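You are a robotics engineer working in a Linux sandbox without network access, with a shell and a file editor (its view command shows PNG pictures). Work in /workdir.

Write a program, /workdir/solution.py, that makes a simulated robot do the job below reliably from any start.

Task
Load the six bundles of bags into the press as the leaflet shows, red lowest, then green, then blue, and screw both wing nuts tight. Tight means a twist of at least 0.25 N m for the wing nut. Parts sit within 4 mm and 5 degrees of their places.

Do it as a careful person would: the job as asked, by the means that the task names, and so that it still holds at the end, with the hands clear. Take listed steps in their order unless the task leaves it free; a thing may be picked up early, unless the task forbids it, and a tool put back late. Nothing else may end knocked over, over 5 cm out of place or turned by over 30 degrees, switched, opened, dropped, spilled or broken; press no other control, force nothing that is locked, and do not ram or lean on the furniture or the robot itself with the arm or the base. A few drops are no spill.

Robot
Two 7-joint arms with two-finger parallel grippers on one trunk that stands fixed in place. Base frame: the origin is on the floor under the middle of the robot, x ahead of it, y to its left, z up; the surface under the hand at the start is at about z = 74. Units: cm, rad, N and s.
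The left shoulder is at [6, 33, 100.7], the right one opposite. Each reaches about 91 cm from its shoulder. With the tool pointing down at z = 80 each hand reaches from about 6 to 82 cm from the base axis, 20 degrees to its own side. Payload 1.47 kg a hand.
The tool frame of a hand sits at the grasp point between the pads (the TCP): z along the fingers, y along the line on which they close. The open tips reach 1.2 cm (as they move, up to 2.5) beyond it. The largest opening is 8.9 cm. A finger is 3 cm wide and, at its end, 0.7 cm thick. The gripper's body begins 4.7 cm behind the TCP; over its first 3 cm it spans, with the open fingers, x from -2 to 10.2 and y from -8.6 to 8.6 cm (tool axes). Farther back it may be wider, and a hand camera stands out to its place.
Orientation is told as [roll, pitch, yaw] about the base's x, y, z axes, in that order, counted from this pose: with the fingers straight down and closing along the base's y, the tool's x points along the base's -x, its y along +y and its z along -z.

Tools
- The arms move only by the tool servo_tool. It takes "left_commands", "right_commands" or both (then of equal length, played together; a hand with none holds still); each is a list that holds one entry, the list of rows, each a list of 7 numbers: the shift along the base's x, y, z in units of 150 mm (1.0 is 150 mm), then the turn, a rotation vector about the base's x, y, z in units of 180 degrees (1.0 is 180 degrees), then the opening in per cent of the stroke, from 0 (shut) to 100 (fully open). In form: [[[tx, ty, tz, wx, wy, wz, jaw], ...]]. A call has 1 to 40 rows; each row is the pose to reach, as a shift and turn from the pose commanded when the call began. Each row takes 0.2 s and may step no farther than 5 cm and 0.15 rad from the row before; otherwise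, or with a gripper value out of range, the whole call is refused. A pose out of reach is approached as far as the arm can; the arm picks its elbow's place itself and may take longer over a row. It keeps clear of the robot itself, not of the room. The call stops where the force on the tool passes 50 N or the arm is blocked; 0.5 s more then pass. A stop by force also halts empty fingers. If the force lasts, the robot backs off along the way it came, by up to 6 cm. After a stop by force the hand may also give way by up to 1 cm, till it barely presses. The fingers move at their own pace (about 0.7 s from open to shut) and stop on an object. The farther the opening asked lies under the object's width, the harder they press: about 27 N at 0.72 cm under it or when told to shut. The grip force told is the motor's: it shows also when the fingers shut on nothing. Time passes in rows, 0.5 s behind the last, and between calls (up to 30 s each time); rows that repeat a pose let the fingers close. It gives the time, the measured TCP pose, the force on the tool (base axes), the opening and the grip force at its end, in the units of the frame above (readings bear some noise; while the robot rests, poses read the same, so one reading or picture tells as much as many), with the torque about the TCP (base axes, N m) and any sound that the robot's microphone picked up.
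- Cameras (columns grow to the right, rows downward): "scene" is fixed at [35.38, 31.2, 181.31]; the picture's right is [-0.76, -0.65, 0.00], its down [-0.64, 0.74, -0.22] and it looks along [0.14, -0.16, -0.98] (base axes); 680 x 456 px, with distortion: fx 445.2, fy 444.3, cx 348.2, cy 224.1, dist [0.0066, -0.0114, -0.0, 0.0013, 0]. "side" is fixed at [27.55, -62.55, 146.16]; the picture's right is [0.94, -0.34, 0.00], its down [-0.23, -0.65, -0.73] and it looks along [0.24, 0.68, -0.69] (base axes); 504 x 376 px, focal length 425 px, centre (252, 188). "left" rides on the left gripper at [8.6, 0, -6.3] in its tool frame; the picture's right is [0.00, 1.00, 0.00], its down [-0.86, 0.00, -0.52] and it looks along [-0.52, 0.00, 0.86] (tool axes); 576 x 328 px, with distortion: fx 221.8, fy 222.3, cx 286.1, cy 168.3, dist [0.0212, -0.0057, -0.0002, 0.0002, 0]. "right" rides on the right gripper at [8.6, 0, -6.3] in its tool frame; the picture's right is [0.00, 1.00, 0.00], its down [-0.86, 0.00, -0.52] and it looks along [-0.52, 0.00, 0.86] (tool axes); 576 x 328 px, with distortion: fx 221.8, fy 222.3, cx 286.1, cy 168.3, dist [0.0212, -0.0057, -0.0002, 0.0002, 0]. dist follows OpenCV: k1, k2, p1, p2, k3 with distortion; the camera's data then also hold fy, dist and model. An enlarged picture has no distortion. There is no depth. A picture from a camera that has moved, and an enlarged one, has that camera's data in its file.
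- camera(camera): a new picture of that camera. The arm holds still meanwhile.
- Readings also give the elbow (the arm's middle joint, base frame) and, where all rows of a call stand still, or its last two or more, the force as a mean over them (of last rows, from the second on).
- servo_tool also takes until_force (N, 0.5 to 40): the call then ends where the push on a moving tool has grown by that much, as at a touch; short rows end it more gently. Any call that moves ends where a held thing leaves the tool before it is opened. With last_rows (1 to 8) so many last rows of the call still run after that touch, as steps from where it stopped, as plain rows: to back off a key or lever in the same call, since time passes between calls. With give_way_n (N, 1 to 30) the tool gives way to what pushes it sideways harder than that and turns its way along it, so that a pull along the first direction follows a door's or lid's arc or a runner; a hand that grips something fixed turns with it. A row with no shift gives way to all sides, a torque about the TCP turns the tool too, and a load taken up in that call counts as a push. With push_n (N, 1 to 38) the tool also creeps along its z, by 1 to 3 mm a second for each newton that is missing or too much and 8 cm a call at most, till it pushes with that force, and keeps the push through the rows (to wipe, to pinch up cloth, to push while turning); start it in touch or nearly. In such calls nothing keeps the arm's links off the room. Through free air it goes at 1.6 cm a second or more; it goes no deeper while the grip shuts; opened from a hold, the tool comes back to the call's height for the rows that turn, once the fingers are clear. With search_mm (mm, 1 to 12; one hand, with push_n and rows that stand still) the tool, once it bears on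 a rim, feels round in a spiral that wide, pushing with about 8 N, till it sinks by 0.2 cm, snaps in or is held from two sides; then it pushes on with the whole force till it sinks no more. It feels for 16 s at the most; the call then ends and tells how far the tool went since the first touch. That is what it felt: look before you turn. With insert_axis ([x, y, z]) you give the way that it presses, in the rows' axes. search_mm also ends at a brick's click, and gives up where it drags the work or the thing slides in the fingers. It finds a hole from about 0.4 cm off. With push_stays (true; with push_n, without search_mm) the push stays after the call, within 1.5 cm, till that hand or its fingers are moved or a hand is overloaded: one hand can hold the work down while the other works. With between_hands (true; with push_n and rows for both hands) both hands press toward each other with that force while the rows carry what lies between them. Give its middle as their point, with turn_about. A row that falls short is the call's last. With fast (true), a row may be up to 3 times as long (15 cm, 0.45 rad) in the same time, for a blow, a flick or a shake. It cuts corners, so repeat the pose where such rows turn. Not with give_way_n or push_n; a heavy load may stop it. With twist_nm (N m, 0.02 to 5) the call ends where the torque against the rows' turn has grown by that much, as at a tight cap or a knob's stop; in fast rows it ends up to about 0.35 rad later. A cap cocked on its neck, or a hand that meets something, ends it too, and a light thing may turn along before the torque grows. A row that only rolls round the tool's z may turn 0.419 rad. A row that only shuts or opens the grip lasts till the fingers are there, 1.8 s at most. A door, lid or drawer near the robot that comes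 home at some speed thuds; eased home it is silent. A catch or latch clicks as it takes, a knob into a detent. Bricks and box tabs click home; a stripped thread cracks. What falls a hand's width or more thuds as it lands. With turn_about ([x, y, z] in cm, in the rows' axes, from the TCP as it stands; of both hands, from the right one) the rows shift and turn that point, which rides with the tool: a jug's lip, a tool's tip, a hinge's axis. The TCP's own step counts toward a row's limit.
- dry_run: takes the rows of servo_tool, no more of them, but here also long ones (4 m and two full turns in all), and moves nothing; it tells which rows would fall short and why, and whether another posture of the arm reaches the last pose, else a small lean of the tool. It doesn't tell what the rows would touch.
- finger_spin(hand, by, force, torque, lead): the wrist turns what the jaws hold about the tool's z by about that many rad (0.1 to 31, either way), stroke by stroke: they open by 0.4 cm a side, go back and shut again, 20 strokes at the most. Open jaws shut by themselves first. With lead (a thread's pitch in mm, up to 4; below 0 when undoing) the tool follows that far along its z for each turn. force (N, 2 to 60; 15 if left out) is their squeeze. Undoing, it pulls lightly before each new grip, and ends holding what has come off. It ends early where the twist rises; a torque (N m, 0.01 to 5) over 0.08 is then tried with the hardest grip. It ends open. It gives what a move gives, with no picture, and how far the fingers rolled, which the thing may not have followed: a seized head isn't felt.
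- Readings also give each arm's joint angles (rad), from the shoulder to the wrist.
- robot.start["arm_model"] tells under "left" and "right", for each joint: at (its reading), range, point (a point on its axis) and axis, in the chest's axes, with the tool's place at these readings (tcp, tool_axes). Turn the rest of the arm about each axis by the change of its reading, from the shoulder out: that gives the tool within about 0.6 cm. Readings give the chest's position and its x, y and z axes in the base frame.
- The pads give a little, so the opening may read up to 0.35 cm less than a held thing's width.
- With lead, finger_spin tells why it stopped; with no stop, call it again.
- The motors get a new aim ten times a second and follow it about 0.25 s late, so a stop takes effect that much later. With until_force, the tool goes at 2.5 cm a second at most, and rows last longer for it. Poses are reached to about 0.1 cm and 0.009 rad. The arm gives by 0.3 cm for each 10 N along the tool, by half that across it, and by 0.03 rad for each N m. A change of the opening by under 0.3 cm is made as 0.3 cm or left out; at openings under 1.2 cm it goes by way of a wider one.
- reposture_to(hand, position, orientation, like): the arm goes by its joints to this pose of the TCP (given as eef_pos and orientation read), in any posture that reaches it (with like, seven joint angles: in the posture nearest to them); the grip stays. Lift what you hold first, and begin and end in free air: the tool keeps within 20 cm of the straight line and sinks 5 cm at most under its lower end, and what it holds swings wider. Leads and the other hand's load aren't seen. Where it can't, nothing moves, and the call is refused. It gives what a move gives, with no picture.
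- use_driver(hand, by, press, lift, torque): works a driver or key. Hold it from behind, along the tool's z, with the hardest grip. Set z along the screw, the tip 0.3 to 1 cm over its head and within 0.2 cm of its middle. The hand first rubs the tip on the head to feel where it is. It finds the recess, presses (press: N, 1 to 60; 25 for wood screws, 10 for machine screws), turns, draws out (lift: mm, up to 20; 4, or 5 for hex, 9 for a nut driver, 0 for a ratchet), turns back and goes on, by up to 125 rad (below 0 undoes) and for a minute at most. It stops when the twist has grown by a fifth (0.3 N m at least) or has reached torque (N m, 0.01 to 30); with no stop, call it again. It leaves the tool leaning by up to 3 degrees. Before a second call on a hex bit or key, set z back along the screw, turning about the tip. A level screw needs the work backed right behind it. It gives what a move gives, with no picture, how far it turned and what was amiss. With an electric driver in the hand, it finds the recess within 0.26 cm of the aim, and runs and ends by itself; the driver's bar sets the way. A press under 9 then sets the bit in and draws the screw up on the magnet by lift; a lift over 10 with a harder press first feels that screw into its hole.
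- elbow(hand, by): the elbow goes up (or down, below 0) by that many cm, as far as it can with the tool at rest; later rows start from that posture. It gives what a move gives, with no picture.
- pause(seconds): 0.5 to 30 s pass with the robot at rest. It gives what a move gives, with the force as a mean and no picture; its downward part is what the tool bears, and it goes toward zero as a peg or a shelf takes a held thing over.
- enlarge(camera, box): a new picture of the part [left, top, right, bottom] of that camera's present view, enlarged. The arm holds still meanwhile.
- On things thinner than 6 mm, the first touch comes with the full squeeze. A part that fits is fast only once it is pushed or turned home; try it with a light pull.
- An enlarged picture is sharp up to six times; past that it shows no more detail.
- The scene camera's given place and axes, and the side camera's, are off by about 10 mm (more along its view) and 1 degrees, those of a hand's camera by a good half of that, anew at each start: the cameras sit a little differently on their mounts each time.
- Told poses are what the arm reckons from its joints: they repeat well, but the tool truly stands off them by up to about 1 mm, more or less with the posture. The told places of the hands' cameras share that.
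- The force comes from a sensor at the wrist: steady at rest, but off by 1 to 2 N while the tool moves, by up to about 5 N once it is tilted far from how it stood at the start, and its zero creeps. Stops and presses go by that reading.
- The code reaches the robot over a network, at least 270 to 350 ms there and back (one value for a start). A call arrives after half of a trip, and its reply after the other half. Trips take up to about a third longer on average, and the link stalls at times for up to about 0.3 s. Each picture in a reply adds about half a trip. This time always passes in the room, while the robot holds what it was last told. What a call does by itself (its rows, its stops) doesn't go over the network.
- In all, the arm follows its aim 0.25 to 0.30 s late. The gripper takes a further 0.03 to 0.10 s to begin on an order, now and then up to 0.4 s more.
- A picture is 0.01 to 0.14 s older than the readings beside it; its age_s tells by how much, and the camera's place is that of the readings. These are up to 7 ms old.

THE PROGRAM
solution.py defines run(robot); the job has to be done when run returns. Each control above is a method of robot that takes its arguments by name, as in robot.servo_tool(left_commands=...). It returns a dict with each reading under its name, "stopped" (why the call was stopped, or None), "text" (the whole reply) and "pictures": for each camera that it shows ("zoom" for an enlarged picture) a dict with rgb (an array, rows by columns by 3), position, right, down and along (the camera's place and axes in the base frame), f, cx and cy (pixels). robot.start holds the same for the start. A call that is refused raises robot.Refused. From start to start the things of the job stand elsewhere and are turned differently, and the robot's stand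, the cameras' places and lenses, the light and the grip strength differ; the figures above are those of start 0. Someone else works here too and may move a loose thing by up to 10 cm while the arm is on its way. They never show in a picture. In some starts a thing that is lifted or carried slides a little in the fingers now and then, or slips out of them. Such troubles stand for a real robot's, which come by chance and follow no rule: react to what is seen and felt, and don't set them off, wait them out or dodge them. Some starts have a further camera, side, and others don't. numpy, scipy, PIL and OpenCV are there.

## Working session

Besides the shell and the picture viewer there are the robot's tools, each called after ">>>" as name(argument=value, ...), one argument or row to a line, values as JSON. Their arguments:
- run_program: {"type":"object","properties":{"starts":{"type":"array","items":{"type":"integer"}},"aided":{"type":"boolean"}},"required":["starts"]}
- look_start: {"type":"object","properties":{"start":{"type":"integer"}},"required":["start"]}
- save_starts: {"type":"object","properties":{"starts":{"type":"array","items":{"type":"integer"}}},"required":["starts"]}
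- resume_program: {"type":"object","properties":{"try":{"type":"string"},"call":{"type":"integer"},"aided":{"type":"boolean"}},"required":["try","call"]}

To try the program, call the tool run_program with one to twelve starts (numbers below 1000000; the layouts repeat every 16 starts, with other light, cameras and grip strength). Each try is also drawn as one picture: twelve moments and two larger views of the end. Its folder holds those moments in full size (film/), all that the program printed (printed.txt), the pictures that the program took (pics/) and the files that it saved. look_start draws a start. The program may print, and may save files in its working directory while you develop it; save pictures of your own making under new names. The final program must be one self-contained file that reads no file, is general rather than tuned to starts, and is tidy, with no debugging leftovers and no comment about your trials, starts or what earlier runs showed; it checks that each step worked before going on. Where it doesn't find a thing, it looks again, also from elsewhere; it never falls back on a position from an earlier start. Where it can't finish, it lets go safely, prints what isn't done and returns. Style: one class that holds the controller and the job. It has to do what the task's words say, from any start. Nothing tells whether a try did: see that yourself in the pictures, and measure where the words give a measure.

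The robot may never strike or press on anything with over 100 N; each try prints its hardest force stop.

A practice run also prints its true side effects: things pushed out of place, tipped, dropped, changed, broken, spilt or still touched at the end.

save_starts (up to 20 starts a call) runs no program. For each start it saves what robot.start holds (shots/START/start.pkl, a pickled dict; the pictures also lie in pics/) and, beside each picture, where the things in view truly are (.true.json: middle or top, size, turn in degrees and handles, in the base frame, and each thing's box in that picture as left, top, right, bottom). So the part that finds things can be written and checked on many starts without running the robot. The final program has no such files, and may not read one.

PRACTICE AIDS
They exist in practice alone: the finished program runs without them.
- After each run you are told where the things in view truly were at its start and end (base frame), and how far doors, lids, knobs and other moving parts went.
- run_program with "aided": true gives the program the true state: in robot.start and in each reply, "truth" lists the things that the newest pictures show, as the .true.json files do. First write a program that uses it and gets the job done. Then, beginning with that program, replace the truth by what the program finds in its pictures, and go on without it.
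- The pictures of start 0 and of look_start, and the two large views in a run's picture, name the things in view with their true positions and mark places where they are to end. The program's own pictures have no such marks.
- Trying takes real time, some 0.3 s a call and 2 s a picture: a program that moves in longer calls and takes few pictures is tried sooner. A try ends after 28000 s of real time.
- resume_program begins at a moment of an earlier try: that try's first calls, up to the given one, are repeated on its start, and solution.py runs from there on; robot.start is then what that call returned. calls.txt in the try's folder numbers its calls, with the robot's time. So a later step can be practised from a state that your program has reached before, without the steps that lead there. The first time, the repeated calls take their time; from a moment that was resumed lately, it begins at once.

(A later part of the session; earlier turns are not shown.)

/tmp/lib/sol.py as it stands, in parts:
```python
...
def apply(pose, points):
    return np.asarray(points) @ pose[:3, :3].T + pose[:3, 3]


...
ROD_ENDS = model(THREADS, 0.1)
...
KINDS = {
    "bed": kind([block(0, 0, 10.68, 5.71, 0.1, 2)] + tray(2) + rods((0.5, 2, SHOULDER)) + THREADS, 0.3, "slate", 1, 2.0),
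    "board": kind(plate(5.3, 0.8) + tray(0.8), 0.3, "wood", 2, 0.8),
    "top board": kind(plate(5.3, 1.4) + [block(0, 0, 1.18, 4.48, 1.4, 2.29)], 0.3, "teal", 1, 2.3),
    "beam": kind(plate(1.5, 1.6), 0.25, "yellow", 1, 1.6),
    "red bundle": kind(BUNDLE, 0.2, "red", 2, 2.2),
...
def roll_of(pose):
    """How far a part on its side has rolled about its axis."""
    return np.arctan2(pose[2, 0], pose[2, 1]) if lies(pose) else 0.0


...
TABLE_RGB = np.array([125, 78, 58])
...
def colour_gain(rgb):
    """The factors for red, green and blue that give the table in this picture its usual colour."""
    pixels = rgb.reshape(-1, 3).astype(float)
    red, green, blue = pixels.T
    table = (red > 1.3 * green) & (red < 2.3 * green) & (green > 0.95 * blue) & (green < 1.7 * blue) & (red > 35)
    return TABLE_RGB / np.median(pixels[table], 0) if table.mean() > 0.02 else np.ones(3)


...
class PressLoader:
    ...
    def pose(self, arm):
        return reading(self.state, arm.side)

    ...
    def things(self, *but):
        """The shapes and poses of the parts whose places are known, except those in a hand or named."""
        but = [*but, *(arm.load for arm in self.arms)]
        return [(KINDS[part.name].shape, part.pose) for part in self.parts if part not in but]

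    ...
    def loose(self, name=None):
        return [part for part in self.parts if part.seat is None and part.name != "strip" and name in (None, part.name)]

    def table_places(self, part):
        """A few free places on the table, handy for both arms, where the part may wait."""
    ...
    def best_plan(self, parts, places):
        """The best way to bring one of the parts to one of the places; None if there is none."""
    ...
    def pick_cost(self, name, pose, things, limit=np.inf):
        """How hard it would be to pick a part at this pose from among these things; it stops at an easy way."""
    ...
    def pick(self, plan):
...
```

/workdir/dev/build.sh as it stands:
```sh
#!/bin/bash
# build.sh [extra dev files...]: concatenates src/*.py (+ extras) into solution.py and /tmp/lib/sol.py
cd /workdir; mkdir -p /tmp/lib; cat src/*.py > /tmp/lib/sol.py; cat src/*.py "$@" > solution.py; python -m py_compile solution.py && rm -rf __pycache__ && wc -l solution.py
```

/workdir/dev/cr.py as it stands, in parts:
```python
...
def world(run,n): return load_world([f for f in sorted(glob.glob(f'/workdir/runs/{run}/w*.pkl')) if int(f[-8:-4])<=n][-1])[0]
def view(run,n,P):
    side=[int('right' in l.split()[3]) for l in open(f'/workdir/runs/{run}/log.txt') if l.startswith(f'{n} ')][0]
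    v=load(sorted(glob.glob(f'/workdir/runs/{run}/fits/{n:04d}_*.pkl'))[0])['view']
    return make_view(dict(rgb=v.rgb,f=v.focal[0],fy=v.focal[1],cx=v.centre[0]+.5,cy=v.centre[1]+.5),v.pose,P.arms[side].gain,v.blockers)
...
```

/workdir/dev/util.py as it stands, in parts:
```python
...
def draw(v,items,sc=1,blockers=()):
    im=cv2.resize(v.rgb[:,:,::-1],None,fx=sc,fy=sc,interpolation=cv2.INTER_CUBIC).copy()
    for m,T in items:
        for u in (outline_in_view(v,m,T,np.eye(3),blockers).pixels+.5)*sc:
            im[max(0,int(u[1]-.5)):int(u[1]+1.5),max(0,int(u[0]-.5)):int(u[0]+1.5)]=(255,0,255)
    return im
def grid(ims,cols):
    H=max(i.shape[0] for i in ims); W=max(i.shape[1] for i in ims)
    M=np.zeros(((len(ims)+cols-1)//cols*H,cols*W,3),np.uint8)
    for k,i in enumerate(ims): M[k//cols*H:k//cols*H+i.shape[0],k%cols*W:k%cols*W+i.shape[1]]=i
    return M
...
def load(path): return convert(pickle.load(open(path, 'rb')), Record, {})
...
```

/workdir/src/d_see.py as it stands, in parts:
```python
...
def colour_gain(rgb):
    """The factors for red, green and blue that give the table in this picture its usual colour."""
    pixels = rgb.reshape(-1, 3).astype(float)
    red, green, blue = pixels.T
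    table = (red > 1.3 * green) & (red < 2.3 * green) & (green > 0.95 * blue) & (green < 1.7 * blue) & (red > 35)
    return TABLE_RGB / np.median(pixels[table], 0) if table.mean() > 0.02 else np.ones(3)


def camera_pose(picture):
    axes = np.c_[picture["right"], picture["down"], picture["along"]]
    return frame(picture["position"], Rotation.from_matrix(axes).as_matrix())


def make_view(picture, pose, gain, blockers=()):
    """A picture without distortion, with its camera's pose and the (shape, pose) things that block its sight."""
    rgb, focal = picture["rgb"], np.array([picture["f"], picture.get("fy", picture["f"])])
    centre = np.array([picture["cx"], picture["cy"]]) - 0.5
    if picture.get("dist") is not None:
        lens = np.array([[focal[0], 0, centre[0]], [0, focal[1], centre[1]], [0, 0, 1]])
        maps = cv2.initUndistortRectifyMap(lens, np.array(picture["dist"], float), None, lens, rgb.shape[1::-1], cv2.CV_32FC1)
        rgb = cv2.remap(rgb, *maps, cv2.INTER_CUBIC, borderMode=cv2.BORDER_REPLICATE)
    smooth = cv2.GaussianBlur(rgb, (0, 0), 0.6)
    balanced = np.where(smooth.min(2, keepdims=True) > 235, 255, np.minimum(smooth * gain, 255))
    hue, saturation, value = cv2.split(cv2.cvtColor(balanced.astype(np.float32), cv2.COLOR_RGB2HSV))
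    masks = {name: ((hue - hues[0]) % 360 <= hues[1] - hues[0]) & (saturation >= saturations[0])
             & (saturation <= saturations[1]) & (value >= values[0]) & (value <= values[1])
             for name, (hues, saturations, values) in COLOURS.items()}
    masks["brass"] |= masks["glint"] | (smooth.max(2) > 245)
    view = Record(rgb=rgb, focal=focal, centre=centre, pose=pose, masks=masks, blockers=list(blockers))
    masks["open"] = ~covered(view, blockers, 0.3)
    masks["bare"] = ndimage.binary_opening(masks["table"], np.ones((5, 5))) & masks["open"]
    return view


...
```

View /tmp/a.png

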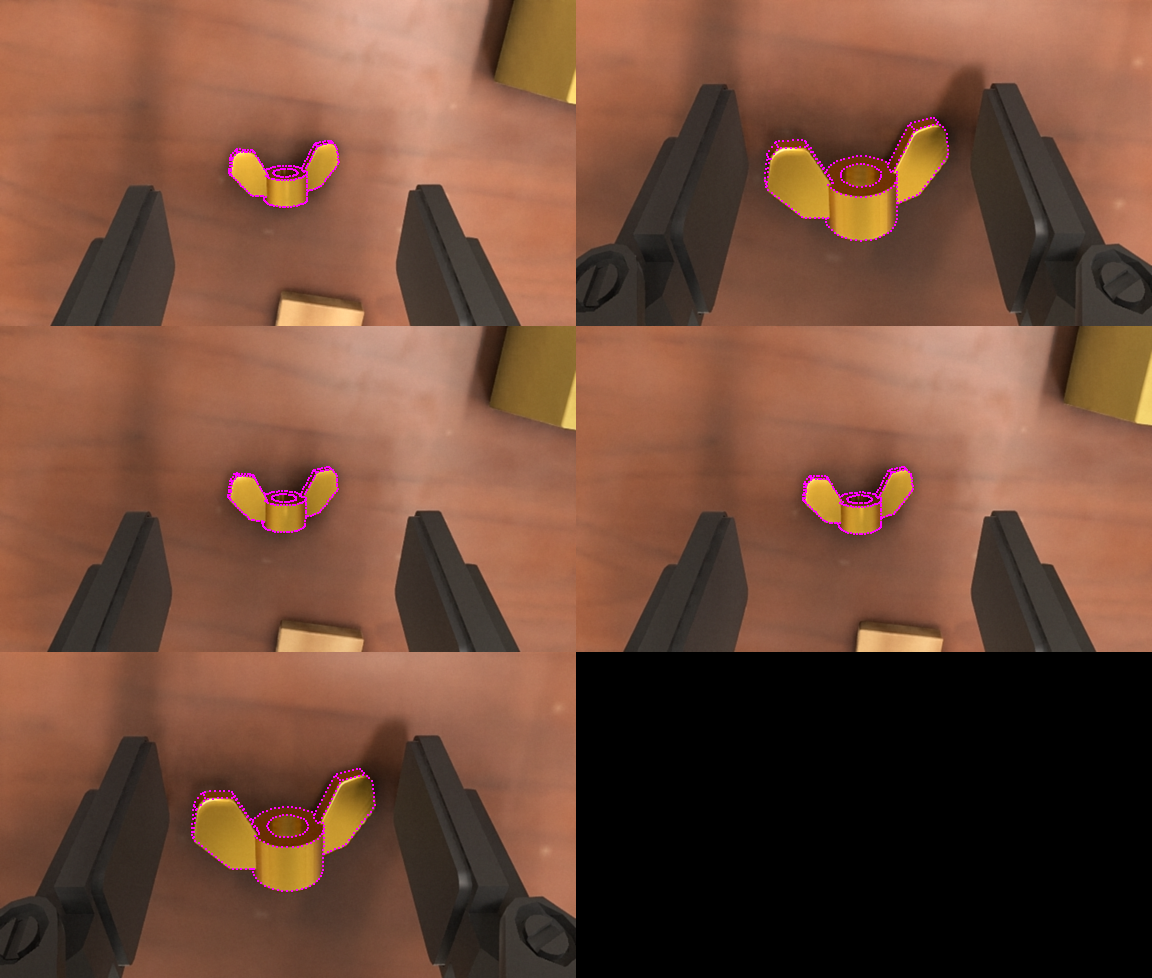

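```bash
cd /workdir/dev; python - <<'E'
from cr import *
for n in (464,512,602,710):
    P=world('023_start48',n)
    for p in P.loose('nut'):
        t=time.time(); e=P.pick_cost('nut',p.pose,P.things(p)); pl=P.best_plan([p],P.table_places(p)) if e<np.inf else None
        print(n,apply(p.pose,KINDS['nut'].shape.middle).round(1),round(np.degrees(roll_of(p.pose))),e,pl and (pl.cost,np.degrees(np.arccos(-pl.pick.goal[2,2])).round()),round(time.time()-t,1))
E
cat > c3.py <<'E'
from util import *
fs=sorted(glob.glob('/workdir/shots/*/pics/000_*.png'))+[f for r in ('020','022','023') for f in sorted(glob.glob(f'/workdir/runs/{r}_*/pics/000_*.png'))]
def new(rgb):
    pixels = rgb[rgb[..., 0] > 35] + 1.0
    tints, table = np.diff(np.log(pixels)), TABLE_RGB
    for width in (0.35, 0.3, 0.25, 0.2, 0.2):
        near=np.abs(tints - np.diff(np.log(table))).max(1) < width
        table = np.median(pixels[near], 0)
    return TABLE_RGB / table, near.sum()/rgb[...,0].size
rows=[]
for f in fs:
    rgb=cv2.imread(f)[:,:,::-1]; a=colour_gain(rgb); b,s=new(rgb); rows.append((f,a,b,s))
for cam in ('left','right','scene','side'):
    R=[r for r in rows if cam in r[0]]; A=np.array([r[1] for r in R]); B=np.array([r[2] for r in R])
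    print(cam,len(R),'new tint pct',np.percentile(np.diff(np.log(B)),[0,5,50,95,100],axis=0).T.round(2).tolist(),'gain',np.percentile(B[:,0],[0,50,100]).round(2),'share',np.percentile([r[3] for r in R],[0,50]).round(2))
    d=np.abs(np.diff(np.log(A/B))).max(1)
    for k in np.argsort(-d)[:6]: print('   ',R[k][0][9:-13],A[k].round(2),B[k].round(2),round(R[k][3],2))
E
python c3.py
```

```text
464 [ 81.5 -21.9  74.9] 18 inf None 0.0
464 [85.  -7.8 75. ] 0 inf None 0.0
512 [ 82.1 -35.8  74.8] 0 inf None 0.0
512 [ 83.7 -10.2  74.9] -18 inf None 0.0
602 [ 77.5 -35.1  75. ] 18 1.0745112202392155 (np.float64(1.6800473346088383), np.float64(20.0)) 0.5
602 [ 85.  -10.5  74.8] 0 inf None 0.1
710 [ 77.5 -35.1  75. ] 18 1.0745112202392155 (np.float64(1.6800473346088383), np.float64(20.0)) 0.5
710 [ 86.1 -12.   75. ] -18 4.781674018849987 (np.float64(5.955114977008626), np.float64(40.0)) 0.5
left 88 new tint pct [[-0.11, -0.09, -0.03, 0.03, 0.13], [-0.12, -0.06, -0.0, 0.06, 0.14]] gain [0.78 1.01 1.29] share [0.31 0.44]
    runs/022_start45/pics [1.05 0.99 0.91] [1.   0.91 0.81] 0.4
    shots/238/pics [1.13 1.07 1.05] [1.09 1.03 0.98] 0.42
    shots/204/pics [1.28 1.2  1.21] [1.15 1.05 1.05] 0.36
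    shots/225/pics [1.24 1.15 1.14] [1.18 1.07 1.05] 0.47
    shots/222/pics [0.98 0.98 1.02] [0.98 0.96 0.98] 0.47
    shots/213/pics [1.01 0.92 0.89] [0.91 0.81 0.77] 0.53
right 88 new tint pct [[-0.27, -0.09, -0.02, 0.04, 0.07], [-0.18, -0.07, -0.0, 0.05, 0.08]] gain [0.78 0.97 1.21] share [0.39 0.52]
    runs/023_start57/pics/ [1. 1. 1.] [0.93 0.71 0.59] 0.52
    runs/020_start41/pics/ [0.99 0.93 0.88] [0.97 0.89 0.83] 0.53
    runs/022_start41/pics/ [0.99 0.93 0.88] [0.97 0.89 0.83] 0.53
    shots/211/pics/ [1.07 1.04 1.04] [1.06 1.03 1.  ] 0.58
    shots/11/pics/ [1.01 0.98 0.95] [0.99 0.94 0.92] 0.55
    shots/10/pics/ [1.02 0.99 0.97] [1.   0.98 0.94] 0.51
scene 88 new tint pct [[-0.33, -0.11, -0.03, 0.04, 0.06], [-0.18, -0.11, -0.02, 0.05, 0.07]] gain [0.71 1.26 1.69] share [0.21 0.29]
    runs/022_start46/pics/ [1.07 1.16 1.18] [0.71 0.51 0.43] 0.65
    shots/3/pics/ [1.34 1.24 1.16] [1.26 1.13 1.02] 0.22
    runs/023_start57/pics/ [1.21 1.1  0.98] [1.15 1.   0.88] 0.32
    runs/023_start54/pics/ [1.39 1.34 1.32] [1.34 1.28 1.21] 0.29
    shots/224/pics/ [1.28 1.2  1.21] [1.24 1.15 1.12] 0.31
    shots/239/pics/ [1.18 1.1  1.05] [1.1  0.99 0.94] 0.35
side 88 new tint pct [[-0.09, -0.08, -0.0, 0.04, 0.08], [-0.1, -0.07, 0.01, 0.05, 0.14]] gain [0.86 1.2  1.71] share [0.14 0.3 ]
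    runs/023_start50/pics [1.49 1.42 1.41] [1.47 1.39 1.35] 0.24
    shots/14/pics [1.39 1.37 1.32] [1.36 1.34 1.26] 0.2
    shots/233/pics [1.25 1.2  1.18] [1.24 1.18 1.14] 0.31
    runs/020_start37/pics [1.3  1.37 1.45] [1.3  1.37 1.41] 0.37
    runs/022_start37/pics [1.3  1.37 1.45] [1.3  1.37 1.41] 0.37
    shots/201/pics [1.3  1.32 1.45] [1.29 1.32 1.41] 0.38
```

```bash
cd /workdir/dev; python - <<'E'
s=open('c3.py').read()
a=s.index('def new'); b=s.index('rows=[]')
s=s[:a]+'''def new(rgb):
    pixels, gain = rgb[::2,::2].reshape(-1, 3).astype(float), np.ones(3)
    for _ in range(5):
        red, green, blue = (pixels * gain).T
        table = (red > 1.3 * green) & (red < 2.3 * green) & (green > 0.95 * blue) & (green < 1.7 * blue) & (red > 35)
        gain = TABLE_RGB / np.median(pixels[table], 0) if table.any() else gain
    return gain, table.mean()
'''+s[b:]
open('c3.py','w').write(s)
E
python c3.py
```

```text
left 88 new tint pct [[-0.11, -0.09, -0.02, 0.03, 0.13], [-0.12, -0.05, -0.0, 0.07, 0.17]] gain [0.78 1.01 1.3 ] share [0.32 0.46]
    runs/022_start45/pics [1.05 0.99 0.91] [1.   0.92 0.82] 0.41
    runs/020_start39/pics [1.2  1.26 1.29] [1.23 1.28 1.35] 0.32
    runs/022_start39/pics [1.2  1.26 1.29] [1.23 1.28 1.35] 0.32
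    shots/236/pics [1.14 1.05 0.98] [1.1  1.01 0.92] 0.47
    shots/12/pics [1.02 0.95 0.95] [0.99 0.93 0.91] 0.44
    runs/023_start54/pics [1.12 1.08 1.05] [1.09 1.07 1.02] 0.48
right 88 new tint pct [[-0.26, -0.09, -0.02, 0.04, 0.07], [-0.18, -0.07, -0.0, 0.06, 0.09]] gain [0.78 0.97 1.23] share [0.41 0.53]
    runs/023_start57/pics/ [1. 1. 1.] [0.93 0.72 0.6 ] 0.54
    shots/205/pics/ [1.17 1.05 0.98] [1.13 1.01 0.92] 0.56
    shots/239/pics/ [1.01 0.93 0.88] [0.99 0.9  0.85] 0.55
    shots/216/pics/ [1.01 0.95 0.91] [0.99 0.94 0.88] 0.51
    shots/211/pics/ [1.07 1.04 1.04] [1.07 1.04 1.02] 0.59
    shots/11/pics/ [1.01 0.98 0.95] [1.   0.95 0.94] 0.56
scene 88 new tint pct [[-0.14, -0.11, -0.03, 0.05, 0.09], [-0.16, -0.1, -0.01, 0.06, 0.08]] gain [1.03 1.28 1.69] share [0.22 0.3 ]
    shots/3/pics/ [1.34 1.24 1.16] [1.28 1.15 1.04] 0.23
    runs/023_start57/pics/ [1.21 1.1  0.98] [1.16 1.01 0.89] 0.32
    shots/224/pics/ [1.28 1.2  1.21] [1.24 1.16 1.14] 0.31
    shots/239/pics/ [1.18 1.1  1.05] [1.11 1.   0.95] 0.36
    runs/020_start32/pics/ [1.28 1.2  1.14] [1.25 1.16 1.07] 0.25
    runs/022_start46/pics/ [1.07 1.16 1.18] [1.08 1.18 1.23] 0.29
side 88 new tint pct [[-0.08, -0.08, 0.0, 0.05, 0.08], [-0.1, -0.08, 0.01, 0.06, 0.15]] gain [0.87 1.2  1.74] share [0.15 0.31]
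    runs/023_start50/pics [1.49 1.42 1.41] [1.49 1.42 1.38] 0.24
    shots/224/pics [1.69 1.66 1.87] [1.74 1.73 2.  ] 0.15
    shots/14/pics [1.39 1.37 1.32] [1.39 1.37 1.29] 0.2
    shots/207/pics [1.21 1.22 1.26] [1.21 1.22 1.29] 0.35
    shots/216/pics [1.21 1.26 1.23] [1.23 1.26 1.26] 0.2
    shots/10/pics [1.56 1.62 1.66] [1.58 1.66 1.66] 0.2
```

```bash
cd /workdir; PYTHONPATH=dev:$PYTHONPATH python - <<'E'
from ed import *
import inspect; print(inspect.getsource(sub)); print(inspect.getsource(cut))
E
python - <<'E'
s=open('/workdir/src/d_see.py').read()
a=s.index('    pixels = rgb.reshape(-1, 3).astype(float)'); b=s.index('def camera_pose')
s=s[:a]+'''    pixels, gain = rgb.reshape(-1, 3).astype(float), np.ones(3)
    for _ in range(5):
        red, green, blue = (pixels * gain).T
        table = (red > 1.3 * green) & (red < 2.3 * green) & (green > 0.95 * blue) & (green < 1.7 * blue) & (red > 35)
        if table.any():
            gain = TABLE_RGB / np.median(pixels[table], 0)
    return gain


'''+s[b:]
open('/workdir/src/d_see.py','w').write(s)
E
dev/build.sh; cd dev; cat > c4.py <<'E'
from util import *
def pic(f):
    p=json.load(open(f[:-3]+'json')); p['rgb']=cv2.imread(f)[:,:,::-1].copy(); return p
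col=dict(table=(40,60,100),slate=(120,100,80),wood=(100,170,220),teal=(150,150,0),brass=(0,110,170),yellow=(0,210,230),red=(0,0,255),green=(0,170,0),blue=(255,0,0),black=(0,0,0),white=(255,255,255))
def paint(v):
    im=np.full(v.rgb.shape,(255,0,255),np.uint8)
    for k in ('brass',*[k for k in col if k!='brass']): im[v.masks[k]]=col[k]
    return im
if __name__=='__main__':
  g=colour_gain(pic(f'/workdir/runs/023_start57/pics/000_right.png')['rgb']); ims=[]
  for n in ('027','035','037'):
    p=pic(f'/workdir/runs/023_start57/pics/{n}_right.png'); v=make_view(p,camera_pose(p),g); print(g,colour_gain(p['rgb']))
    ims+=[np.clip(v.rgb*g,0,255).astype(np.uint8)[:,:,::-1],paint(v)]
  cv2.imwrite('/tmp/a.png',grid(ims,2))
E
python c4.py
```

```text
def sub(p,*pairs):
    s=open(p).read()
    for a,b in pairs:
        assert s.count(a)==1,(p,a,s.count(a))
        s=s.replace(a,b)
    open(p,'w').write(s)

def cut(p,a,b,new):
    s=open(p).read(); i=s.index(a); j=s.index(b,i) if b else len(s); open(p,'w').write(s[:i]+new+s[j:])

1854 solution.py
[0.926 0.716 0.598] [0.969 0.757 0.637]
[0.926 0.716 0.598] [1.008 0.765 0.617]
[0.926 0.716 0.598] [1.068 0.83  0.699]
```

View /tmp/a.png

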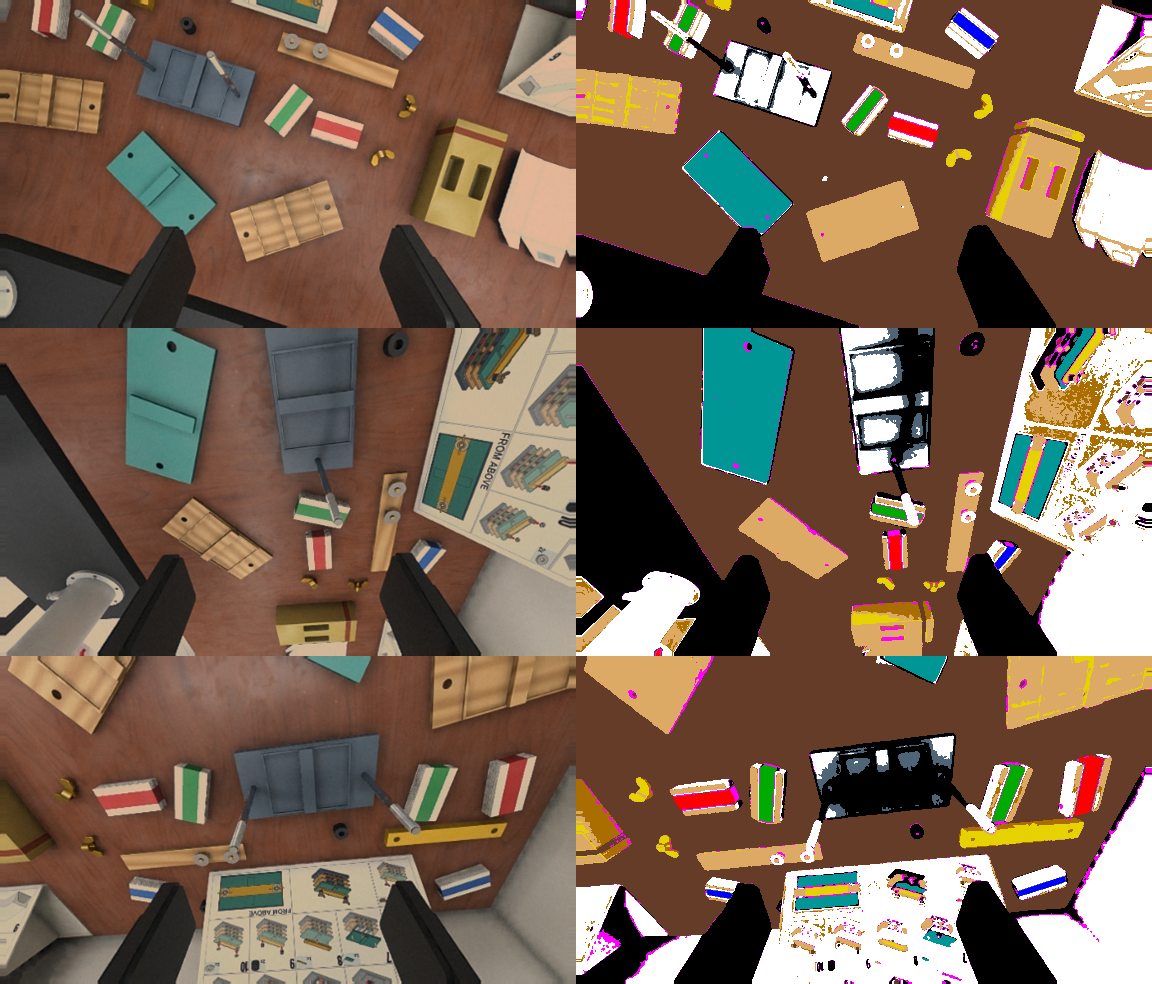

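```bash
cd /workdir; sed -i 's/smooth.min(2, keepdims=True) > 235/smooth.min(2, keepdims=True) > 205/' src/d_see.py; for s in 49 52 55; do echo == $s; grep "## twist\|## visit" runs/023_start$s/log.txt | awk '/twist/{printf "%s@%s ",$3,$5} /visit/{print "| " $0}'; done; for s in 50 51 53 54 56; do grep "## visit" runs/023_start$s/log.txt | awk '{printf "%s/%s ",$3,$4} END{print ""}'; done
```

```text
== 49
| ## visit 31.76 False
| ## visit 32.5 False
| ## visit 6.32 False
| ## visit 6.28 False
0.37@1.263 | ## visit 2.93 True
0.26@-1.469 0.52@-1.459 | ## visit 0.49 True
== 52
| ## visit 29.89 False
| ## visit 33.16 False
| ## visit 6.29 False
| ## visit 6.31 False
0.25@1.346 0.48@1.36 | ## visit 2.93 True
0.23@-0.714 0.43@-0.705 | ## visit 1.25 True
0.27@1.341 0.46@1.35 | ## visit 0.42 True
== 55
| ## visit 32.76 False
| ## visit 32.53 False
| ## visit 6.3 False
0.44@1.002 | ## visit 5.77 True
0.09@1.185 0.11@1.199 0.22@1.204 0.3@1.213 0.48@1.225 | ## visit 2.81 True
0.27@0.993 0.38@1.0 | ## visit 0.42 True
32.48/False 31.52/False 6.28/False 6.3/False 2.93/True 0.79/True 0.43/True 
29.98/False 29.39/False 6.31/False 6.33/False 3.19/True 2.91/True 0.42/True 
31.65/False 32.57/False 6.34/False 6.68/False 2.93/True 0.69/True 
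32.35/False 35.69/False 6.28/False 2.91/True 1.45/True 0.43/True 
32.67/False 32.47/False 6.35/False 6.67/False 2.93/True 0.53/True 
```

```bash
cd /workdir; for s in 49 50 51 52 53 54 55 56; do echo == $s; grep "## height\|## seat\|MISHAP" runs/023_start$s/log.txt | awk '/height/&&!/nut height/{printf "%s ",$3} /seat/{printf "[%s] ", $3} /MISHAP/{printf "<%s %s %s %s> ",$4,$5,$6,$7} END{print ""}'; done
```

```text
== 49
-0.0 -0.07 -0.04 [red] -0.0 [red] 0.01 [board] -0.08 0.0 [green] -0.18 [green] -0.04 [board] -0.0 [blue] 0.04 [blue] 0.02 [top] -0.03 [beam] -0.12 [buffer] 1.29 -0.05 [buffer] -0.09 [washer] -0.07 [washer] -0.09 [nut] <nut has rolled > 1.05 1.07 1.07 0.9 1.07 -0.08 [nut] 
== 50
-0.07 -0.14 -0.15 -0.12 [red] -0.08 [red] 0.01 [board] -0.05 [green] -0.12 [green] 5.96 5.95 -0.02 [board] -0.0 [blue] -0.12 [blue] -0.02 [top] -0.03 [beam] -0.06 [buffer] 0.44 0.94 1.49 1.42 1.41 1.51 1.37 1.46 1.47 1.33 1.5 <buffer does not go> -0.15 [buffer] -0.13 [washer] -0.09 [washer] 0.81 -0.07 [nut] <nut has rolled > -0.08 [nut] 
== 51
<in row 4 (right> 0.4 0.38 0.24 0.33 0.38 0.03 [red] -0.09 0.18 0.21 -0.02 [red] 0.0 [board] -0.03 [green] 0.04 [green] 0.01 [board] -0.13 [blue] -0.13 [blue] 2.91 3.01 0.02 [top] 0.61 0.66 0.93 -0.1 [beam] -0.15 [buffer] -0.08 [buffer] -0.01 [washer] -0.11 [washer] <nut has rolled > -0.05 [nut] <in row 7 (right> -0.18 <nut has rolled > 1.14 -0.03 [nut] 
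== 52
-0.06 -0.01 -0.08 [red] -0.04 [red] 8.96 8.96 8.97 9.43 7.85 8.27 8.05 8.56 8.98 8.96 9.45 9.09 9.72 -0.02 [board] <in row 7 (left> 0.06 [green] -0.06 <in row 7 (right> -0.0 [green] 5.83 6.29 6.64 5.99 5.93 5.96 0.0 [board] 0.47 0.48 0.49 0.81 0.44 0.43 0.44 0.45 0.39 0.44 0.31 <blue bundle does not> 0.02 [blue] 0.2 -0.01 [blue] 7.86 -0.04 [top] 0.64 -0.05 [beam] 0.45 0.83 0.43 [buffer] 1.5 1.41 1.39 1.4 1.38 1.35 1.35 1.05 1.26 1.34 1.13 <buffer does not go> 1.56 1.58 1.49 1.55 1.43 1.52 1.51 1.47 1.48 1.47 1.46 <buffer does not go> 1.48 1.47 1.48 1.45 1.46 1.44 1.42 1.42 1.43 1.41 1.41 <buffer does not go> 1.51 1.5 1.48 1.48 1.46 1.48 1.45 1.41 1.39 1.38 0.4 [buffer] -0.13 [washer] 1.52 1.5 1.54 1.5 1.51 1.5 1.52 1.51 1.48 1.49 1.51 <washer does not go> 1.54 1.54 1.53 1.54 1.54 1.54 1.51 1.55 1.52 1.4 1.51 <washer does not go> -0.08 [washer] -0.13 [nut] -0.08 [nut] 
== 53
-0.2 0.04 -0.08 [red] -0.13 [red] 0.02 [board] -0.1 [green] -0.0 [green] 5.96 0.74 1.29 -0.02 [board] <in row 6 (right> <blue bundle has shifted> 0.01 [blue] 0.01 [blue] 0.01 [top] 0.02 [beam] -0.06 [buffer] -0.15 [buffer] -0.05 [washer] -0.09 [washer] -0.09 [nut] -0.06 <nut has rolled > 0.92 0.97 -0.06 [nut] 
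== 54
-0.15 -0.07 0.04 [red] -0.06 [red] 0.03 [board] -0.06 [green] 0.2 0.27 0.86 0.09 [green] <in row 5 (right> 0.01 [board] -0.08 [blue] -0.07 [blue] <in row 4 (left> 0.1 [top] <in row 4 (left> 0.02 [beam] -0.15 [buffer] -0.15 [buffer] -0.11 [washer] -0.08 [washer] -0.08 [nut] <nut has rolled > 1.21 1.14 1.2 1.24 0.43 [nut] 
== 55
-0.13 -0.02 [red] -0.12 [red] 0.01 [board] -0.24 -0.0 [green] 0.11 [green] -0.02 [board] 0.02 [blue] -0.06 [blue] -0.02 [top] 5.75 5.73 5.7 0.69 0.02 [beam] -0.16 [buffer] -0.16 [buffer] -0.12 [washer] -0.06 [washer] <nut has rolled > -0.16 [nut] <nut has rolled > 0.89 -0.11 [nut] 
== 56
-0.05 -0.12 -0.1 [red] -0.05 [red] -0.01 [board] -0.02 [green] -0.08 [green] 0.0 [board] -0.05 [blue] -0.09 [blue] 3.0 -0.02 [top] -0.01 [beam] -0.1 [buffer] -0.08 [buffer] 1.42 -0.05 [washer] -0.01 [washer] -0.12 [nut] <nut has rolled > 0.92 0.9 -0.18 [nut] 
```

```bash
cd /workdir; grep -n "MISHAP\|dump" runs/023_start52/log.txt | tail -32 | awk '{printf "%s %s %s; ",$3,$4,$5}'; echo; W=160 dev/lg 023_start52 500 720 | grep "## fit\|MISHAP\|## seat\|enlarge" | cut -c1-140
```

```text
265 recover ; 292 advance green; 327 advance board; the blue bundle; 369 recover ; 380 advance blue; 406 advance blue; 430 advance top; 454 advance beam; 487 advance buffer; the buffer does; 536 recover ; the buffer does; 566 recover ; the buffer does; 596 recover ; 628 advance buffer; 652 advance washer; the washer does; 692 recover ; the washer does; 721 recover ; 733 advance washer; 756 advance nut; 781 advance nut; 851 tighten ; 927 tighten ; 948 tighten ; 969 tighten ; 983 tighten ; 997 tighten ; 1011 tighten ; 
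509 enlarge {camera: left, box: [141, 131, 429, 295]}
## fit buffer sup 0.67 n 107 moved [-0.11 -0.34 0.03] [ 0.1 0.6 -0. ] vs truth [-0.17 -0.64 0.14] yaw 85.5/87.0
511 enlarge {camera: left, box: [140, 130, 428, 294]}
## fit buffer sup 0.66 n 108 moved [ 0. -0.01 -0. ] [-0. 0. 0.] vs truth [-0.14 -0.54 0.15] yaw 85.6/88.0
## fit rods sup 0.70 n 86 moved [-0.14 0.11 -0. ] [-0. 0. 0.1]
## MISHAP the buffer does not go down to its place
539 enlarge {camera: left, box: [139, 130, 427, 294]}
## fit buffer sup 0.62 n 47 moved [-0.12 -0.41 0.23] [ 3.5 -1.7 -0.1] vs truth [0.1 0.39 0.16] yaw -94.5/-92.0
541 enlarge {camera: left, box: [141, 136, 429, 300]}
## fit buffer sup 0.79 n 47 moved [-0. -0.02 -0.06] [ 2.7 -0.8 -0. ] vs truth [0.13 0.4 0.01] yaw -95.0/-93.0
## fit rods sup 0.80 n 204 moved [ 0.09 0.07 -0.03] [ 0. -0. -0.1]
## MISHAP the buffer does not go down to its place
569 enlarge {camera: left, box: [141, 135, 429, 299]}
## fit buffer sup 0.93 n 42 moved [0.36 0.07 0.02] [0.1 0.7 0. ] vs truth [ 0.12 0.14 -0.04] yaw 25.5/27.0
571 enlarge {camera: left, box: [142, 135, 430, 299]}
## fit buffer sup 0.95 n 42 moved [0.02 0.01 0.01] [-0.1 -0.4 0. ] vs truth [0.17 0.16 0. ] yaw 25.2/27.0
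## fit rods sup 0.83 n 84 moved [ 0.02 -0. -0. ] [-0. 0. -0.]
## MISHAP the buffer does not go down to its place
599 enlarge {camera: left, box: [142, 135, 430, 299]}
## fit buffer sup 1.00 n 41 moved [0.04 0.05 0.1 ] [ 0.3 -0.1 -0. ] vs truth [0.1 0. 0. ] yaw -54.6/-52.0
601 enlarge {camera: left, box: [143, 137, 431, 301]}
## fit buffer sup 1.00 n 41 moved [-0. 0.01 -0. ] [ 0.2 -0. -0. ] vs truth [ 0.13 0. -0.02] yaw -54.6/-52.0
## fit rods sup 0.75 n 204 moved [-0.02 -0.14 -0.01] [ 0. -0. -0.1]
627 enlarge {camera: left, box: [144, 0, 432, 164]}
## fit buffer sup 0.96 n 100 moved [ 0.02 -0.08 -0.04] [-0.1 -0.3 -0. ] vs truth [ 0.12 0.06 -0.02] yaw -55.1/-54.0
## seat buffer 0.96 100 [ 0.02 -0.08 -0.04] 0.3
634 enlarge {camera: right, box: [144, 110, 432, 274]}
## fit washer sup 0.96 n 102 moved [0.04 0.06 0.01] [-0. 0. 0.] vs truth [-0.04 0.1 0.06] yaw 0.0/-88.0
637 enlarge {camera: right, box: [143, 159, 431, 323]}
## fit washer sup 0.97 n 97 moved [ 0.07 -0.02 -0.01] [ 0. -0. -0.] vs truth [0.03 0.07 0.05] yaw -0.0/-88.0
643 enlarge {camera: right, box: [144, 157, 432, 321]}
## fit washer sup 0.97 n 89 moved [-0.07 0.07 -0.08] [-0.1 0.6 -0. ] vs truth [-0.03 0.08 -0.03] yaw 5.2/-87.0
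645 enlarge {camera: right, box: [142, 157, 430, 321]}
## fit washer sup 0.96 n 90 moved [-0.01 -0. -0.01] [-0. 0.2 -0. ] vs truth [-0.02 0.08 -0.04] yaw 5.4/-87.0
## fit rods sup 0.90 n 125 moved [-0.01 -0.06 0. ] [-0. -0. -0.]
651 enlarge {camera: right, box: [144, 125, 432, 289]}
## fit washer sup 0.84 n 93 moved [-0.03 0.01 0.02] [ 0.8 -0.4 0. ] vs truth [-0.07 0.12 0.02] yaw 4.3/-88.0
## seat washer 0.84 93 [-0.03 0.01 0.02] 0.9
656 enlarge {camera: right, box: [144, 144, 432, 308]}
## fit washer sup 1.00 n 97 moved [-0.01 0.14 0.01] [-0. -0. 0.] vs truth [-0.03 0.1 0.06] yaw 0.0/-88.0
659 enlarge {camera: right, box: [142, 164, 430, 328]}
## fit washer sup 1.00 n 95 moved [0.03 0.01 0.02] [-0. 0. -0.] vs truth [0.01 0.11 0.08] yaw -0.0/-88.0
665 enlarge {camera: right, box: [143, 164, 431, 328]}
## fit washer sup 0.99 n 89 moved [-0.02 -0.15 -0.06] [ 0.4 -0.1 0. ] vs truth [-0.02 0.04 0.03] yaw 5.2/-69.0
667 enlarge {camera: right, box: [143, 164, 431, 328]}
## fit washer sup 0.99 n 89 moved [-0. -0. -0.02] [-0.2 -0. 0. ] vs truth [0. 0.02 0. ] yaw 5.6/-69.0
## fit rods sup 0.55 n 64 moved [-0.33 0.02 0. ] [ 0. -0. 0.2]
## fit rods sup 0.52 n 64 moved [-0.33 0.01 0. ] [ 0. -0. 0.2]
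## MISHAP the washer does not go down to its place
694 enlarge {camera: right, box: [143, 164, 431, 328]}
## fit washer sup 0.97 n 88 moved [-0. 0. 0.02] [-0.9 0.6 -0. ] vs truth [-0.06 0.12 -0.04] yaw -14.6/-90.0
696 enlarge {camera: right, box: [143, 164, 431, 328]}
## fit washer sup 0.99 n 88 moved [0. 0.01 0.03] [ 0.1 0. -0. ] vs truth [-0. 0.02 -0. ] yaw -15.0/-90.0
## fit rods sup 0.50 n 64 moved [-0.32 0.02 0. ] [ 0. -0. 0.2]
## fit rods sup 0.50 n 64 moved [-0.32 0.02 0. ] [ 0. -0. 0.2]
## MISHAP the washer does not go down to its place
```

```bash
cd /workdir/dev; python - <<'E'
from cr import *
ims=[]
for n in (509,511,541,571,601,667,696):
  for f in sorted(glob.glob(f'/workdir/runs/023_start52/fits/{n:04d}_*.pkl')):
    d=load(f); v=d['view']
    sh=ROD_ENDS if d['name']=='rods' else KINDS[d['name']].shape
    if n==509 and d['name']!='buffer': continue
    if d['name']!='rods' and n!=509: last=d; continue
    items=[(sh,d['result'].pose)]+([(KINDS[last['name']].shape,last['result'].pose)] if n!=509 else [])
    im=draw(v,items,1); cv2.putText(im,str(n),(5,20),0,.7,(255,255,255),2); ims.append(im); break
print(len(ims))
cv2.imwrite('/tmp/a.png',grid(ims[1:7],2))
E
cd ..; W=140 dev/lg 023_start52 511 535 | grep -v "^##" | head -24
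```

```text
7
511 enlarge {camera: left, box: [140, 130, 428, 294]}
512 t=1148.0 l p=[61.58 11.89 97.94] F=[-1. -0.7 0. ] T=[ 0.08 -0.11 -0.04] gap=2.31 g=3.9
513 {until_force: 2.5} t=1151.0 l p=[61.53 11.97 95.43] F=[-1.2 -0.6 0.2] T=[ 0.05 -0.12 -0.06] gap=2.31 g=4.3 TOUCH r8
514 t=1152.6 l p=[61.51 11.92 96.05] F=[-0.9 -0.4 0.1] T=[ 0.04 -0.1 -0.05] gap=2.31 g=4.7
515 {until_force: 2.5} t=1155.0 l p=[61.53 12. 95.34] F=[-1.2 -0.4 0.2] T=[ 0.03 -0.12 -0.06] gap=2.31 g=4.2 TOUCH r8
516 t=1156.7 l p=[61.61 11.8 95.95] F=[-0.6 -0.5 -0.1] T=[ 0.06 -0.07 -0.02] gap=2.31 g=4.4
517 {until_force: 2.5} t=1159.4 l p=[61.54 11.77 95.32] F=[-0.8 -0.2 0.6] T=[ 0.01 -0.07 -0.04] gap=2.31 g=4.8 TOUCH r9
518 t=1161.2 l p=[61.69 12.05 95.87] F=[-0.8 -0.6 0. ] T=[ 0.07 -0.09 -0.03] gap=2.31 g=4.1
519 {until_force: 2.5} t=1163.8 l p=[61.6 12.02 95.33] F=[-0.8 -0.3 -0.3] T=[ 0.08 -0.1 -0.04] gap=2.31 g=4.4 TOUCH r9
520 t=1165.4 l p=[61.45 11.85 95.87] F=[-0.7 -0.5 0.2] T=[ 0.04 -0.06 -0.04] gap=2.31 g=4.4
521 {until_force: 2.5} t=1167.9 l p=[61.43 11.85 95.31] F=[-0.8 -0.2 0.9] T=[ 0.04 -0.07 -0.04] gap=2.31 g=4.4 TOUCH r8
522 t=1169.7 l p=[61.68 11.9 95.85] F=[-0.9 -0.3 0. ] T=[ 0.03 -0.1 -0.06] gap=2.31 g=4.2
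523 {until_force: 2.5} t=1172.2 l p=[61.7 11.78 95.28] F=[-1.4 -0.4 0.3] T=[ 0.06 -0.11 -0.06] gap=2.31 g=4.2 TOUCH r8
524 t=1174.0 l p=[61.57 12.09 95.78] F=[-0.8 -0.9 0. ] T=[ 0.11 -0.09 -0.02] gap=2.31 g=4.3
525 {until_force: 2.5} t=1176.4 l p=[61.45 12.05 95.28] F=[-0.8 -0.3 0.7] T=[ 0.04 -0.08 -0.05] gap=2.31 g=4.6 TOUCH r8
526 t=1178.3 l p=[61.47 11.77 95.82] F=[-1.2 -0.2 -0.3] T=[ 0.04 -0.14 -0.09] gap=2.31 g=4.7
527 {until_force: 2.5} t=1181.1 l p=[61.53 11.63 94.98] F=[-0.6 -0.8 -0.1] T=[ 0.02 -0.08 -0.05] gap=2.31 g=4.4 TOUCH r10
528 t=1182.9 l p=[61.77 12.08 95.64] F=[-0.9 0. 0.2] T=[-0.01 -0.09 -0.07] gap=2.31 g=4.0
529 {until_force: 2.5} t=1185.0 l p=[61.8 11.98 95.19] F=[-1.2 -0.3 0.3] T=[ 0.04 -0.12 -0.07] gap=2.31 g=4.7 TOUCH r6
530 t=1186.8 l p=[61.33 12. 95.79] F=[-1. -0.3 0.2] T=[ 0.02 -0.1 -0.06] gap=2.31 g=4.5
531 {until_force: 2.5} t=1189.3 l p=[61.3 12.03 95.27] F=[-0.9 -0.3 0.8] T=[ 0.02 -0.09 -0.06] gap=2.31 g=4.4 TOUCH r8
532 t=1191.1 l p=[61.7 11.65 95.82] F=[-0.8 -0.6 -0.2] T=[ 0.08 -0.09 -0.04] gap=2.31 g=4.6
533 {until_force: 2.5} t=1193.8 l p=[61.67 11.71 95.06] F=[-0.9 -0.4 0. ] T=[ 0.03 -0.08 -0.05] gap=2.31 g=4.0 TOUCH r9
534 pause {seconds: 1.0} t=1195.6 r p=[ 30. -37.95 110. ] F=[-0.1 -0.3 -0.2] T=[ 0.05 -0.02 -0.01] gap=3.2 g=0.0
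```

View /tmp/a.png

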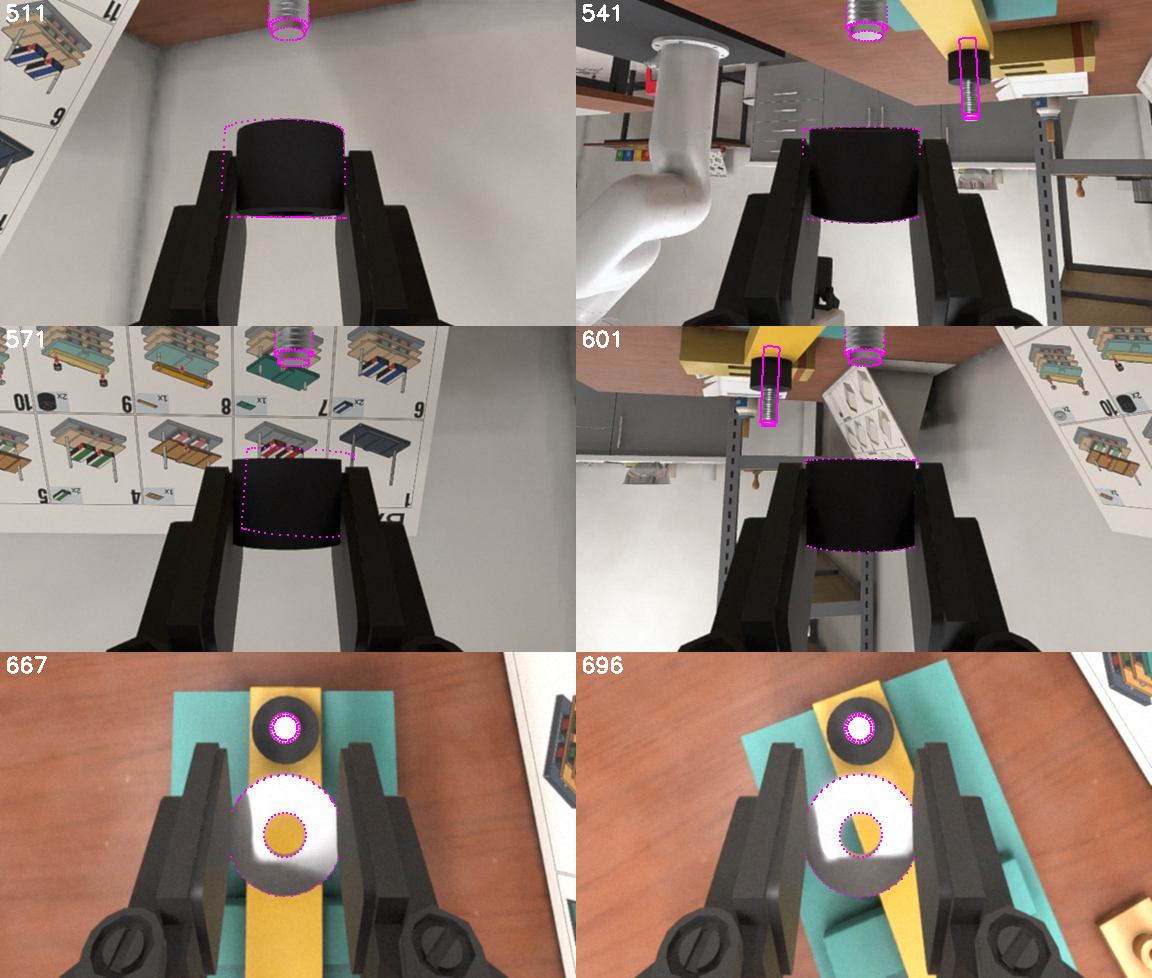

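```bash
cd /workdir/dev; cat > st2.py <<'E'
from util import *
import re,collections
rows=[]
for run in sorted(sum([glob.glob(f'/workdir/runs/{r}_*') for r in sys.argv[1:]],[])):
    n=0; cur=None; name=None
    for l in open(run+'/log.txt'):
        w=l.split()
        if w and w[0].isdigit(): n=int(w[0])
        if l.startswith('## fit'):
            nm=l[7:l.index(' sup')]
            if nm=='rods' or (nm in('bed','board') and name and 'bundle' in name and lastn==n):
                if not cur or cur['n']!=n:
                    d=load(sorted(glob.glob(f'{run}/fits/{n:04d}_*.pkl'))[0]); v=d['view']; s=apply(d['result'].pose,KINDS[name].shape.middle)-v.pose[:3,3]
                    cur=dict(n=n,run=run[-11:],name=name,ang=np.degrees(np.arccos(-s[2]/np.linalg.norm(s))),h=[]); rows.append(cur)
                cur['fit']=l[l.index('sup'):l.index(']')+1]
            else: name,lastn=nm,n
        if l.startswith('## height') and cur: cur['h'].append(float(w[2]))
        if l.startswith(('## seat','## MISHAP')): cur=None
by=collections.defaultdict(list)
for r in rows: by[r['name'].split()[-1],int(r['ang']//15*15)].append(len(r['h'])-1)
for k in sorted(by): print(k,len(by[k]),round(np.mean(by[k]),1),[x for x in by[k] if x>0])
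for r in rows:
    if len(r['h'])>5: print(r['run'],r['n'],r['name'],round(r['ang']),r['fit'],len(r['h']),r['h'][:3])
E
python st2.py 022 023
```

```text
('beam', 0) 3 1.3 [1, 3]
('beam', 15) 4 0.5 [1, 1]
('beam', 30) 4 4.0 [10, 2, 4]
('beam', 45) 6 0.3 [1, 1]
('beam', 60) 1 0.0 []
('board', 0) 2 1.0 [2]
('board', 15) 15 1.8 [10, 1, 1, 2, 13]
('board', 30) 24 1.0 [1, 1, 1, 1, 1, 4, 9, 1, 1, 1, 3, 1]
('board', 45) 6 1.3 [2, 6]
('board', 60) 6 2.0 [2, 10]
('board', 75) 3 0.7 [2]
('buffer', 0) 3 0.0 []
('buffer', 15) 4 0.5 [1, 1]
('buffer', 30) 4 2.5 [10]
('buffer', 45) 15 0.2 [1, 1, 1]
('buffer', 60) 10 1.2 [10, 2]
('buffer', 75) 2 10.0 [10, 10]
('buffer', 90) 1 10.0 [10]
('buffer', 135) 1 0.0 []
('bundle', 0) 68 0.0 []
('bundle', 15) 9 0.0 []
('bundle', 60) 24 0.5 [1, 1, 4, 2, 1, 3]
('bundle', 75) 13 2.1 [2, 10, 5, 10]
('nut', 15) 7 0.4 [1, 2]
('nut', 30) 14 0.3 [4]
('nut', 45) 1 0.0 []
('nut', 90) 1 0.0 []
('nut', 105) 1 7.0 [7]
('nut', 120) 1 0.0 []
('nut', 135) 8 2.4 [5, 5, 5, 1, 2, 1]
('washer', 0) 7 2.9 [10, 10]
('washer', 15) 26 0.2 [2, 1, 1, 1]
('washer', 30) 4 0.0 []
('washer', 75) 1 0.0 []
022_start33 318 beam 43 sup 0.88 n 194 moved [ 0.09 -0.04  0.  ] 11 [1.47, 1.55, 2.11]
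022_start33 487 nut 140 sup 0.67 n 48 moved [0.09 0.04 0.01] 6 [1.02, 1.04, 1.04]
022_start39 299 top board 29 sup 0.79 n 376 moved [-0.02 -0.15 -0.01] 11 [2.75, 3.02, 3.03]
022_start39 507 nut 141 sup 0.82 n 44 moved [ 0.12 -0.01  0.  ] 6 [1.05, 1.05, 1.04]
022_start43 79 red bundle 86 sup 0.87 n 1012 moved [-0.1  -0.04 -0.05] 11 [0.16, 0.36, 1.0]
022_start43 229 board 62 sup 0.79 n 370 moved [-0.09  0.32  0.01] 11 [10.96, 10.99, 5.96]
022_start45 473 nut 106 sup 0.67 n 137 moved [-0.    0.27  0.01] 8 [1.04, 1.02, 0.96]
022_start47 135 board 31 sup 0.90 n 377 moved [ 0.03 -0.05  0.01] 10 [8.97, 8.97, 9.12]
023_start49 496 nut 139 sup 0.82 n 50 moved [0.08 0.01 0.01] 6 [1.05, 1.07, 1.07]
023_start50 369 buffer 63 sup 0.87 n 122 moved [ 0.02  0.   -0.  ] 11 [0.44, 0.94, 1.49]
023_start51 80 red bundle 81 sup 0.81 n 1038 moved [ 0.02  0.01 -0.06] 6 [0.4, 0.38, 0.24]
023_start52 144 board 29 sup 0.87 n 378 moved [ 0.04  0.03 -0.  ] 14 [8.96, 8.96, 8.97]
023_start52 308 board 46 sup 0.84 n 364 moved [ 0.   -0.08  0.04] 7 [5.83, 6.29, 6.64]
023_start52 344 blue bundle 84 sup 0.89 n 844 moved [ 0.1   0.05 -0.04] 11 [0.47, 0.48, 0.49]
023_start52 511 buffer 84 sup 0.70 n 86 moved [-0.14  0.11 -0.  ] 11 [1.5, 1.41, 1.39]
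023_start52 541 buffer 90 sup 0.80 n 204 moved [ 0.09  0.07 -0.03] 11 [1.56, 1.58, 1.49]
023_start52 571 buffer 32 sup 0.83 n 84 moved [ 0.02 -0.   -0.  ] 11 [1.48, 1.47, 1.48]
023_start52 601 buffer 94 sup 0.75 n 204 moved [-0.02 -0.14 -0.01] 11 [1.51, 1.5, 1.48]
023_start52 667 washer 13 sup 0.52 n 64 moved [-0.33  0.01  0.  ] 11 [1.52, 1.5, 1.54]
023_start52 696 washer 11 sup 0.50 n 64 moved [-0.32  0.02  0.  ] 11 [1.54, 1.54, 1.53]
```

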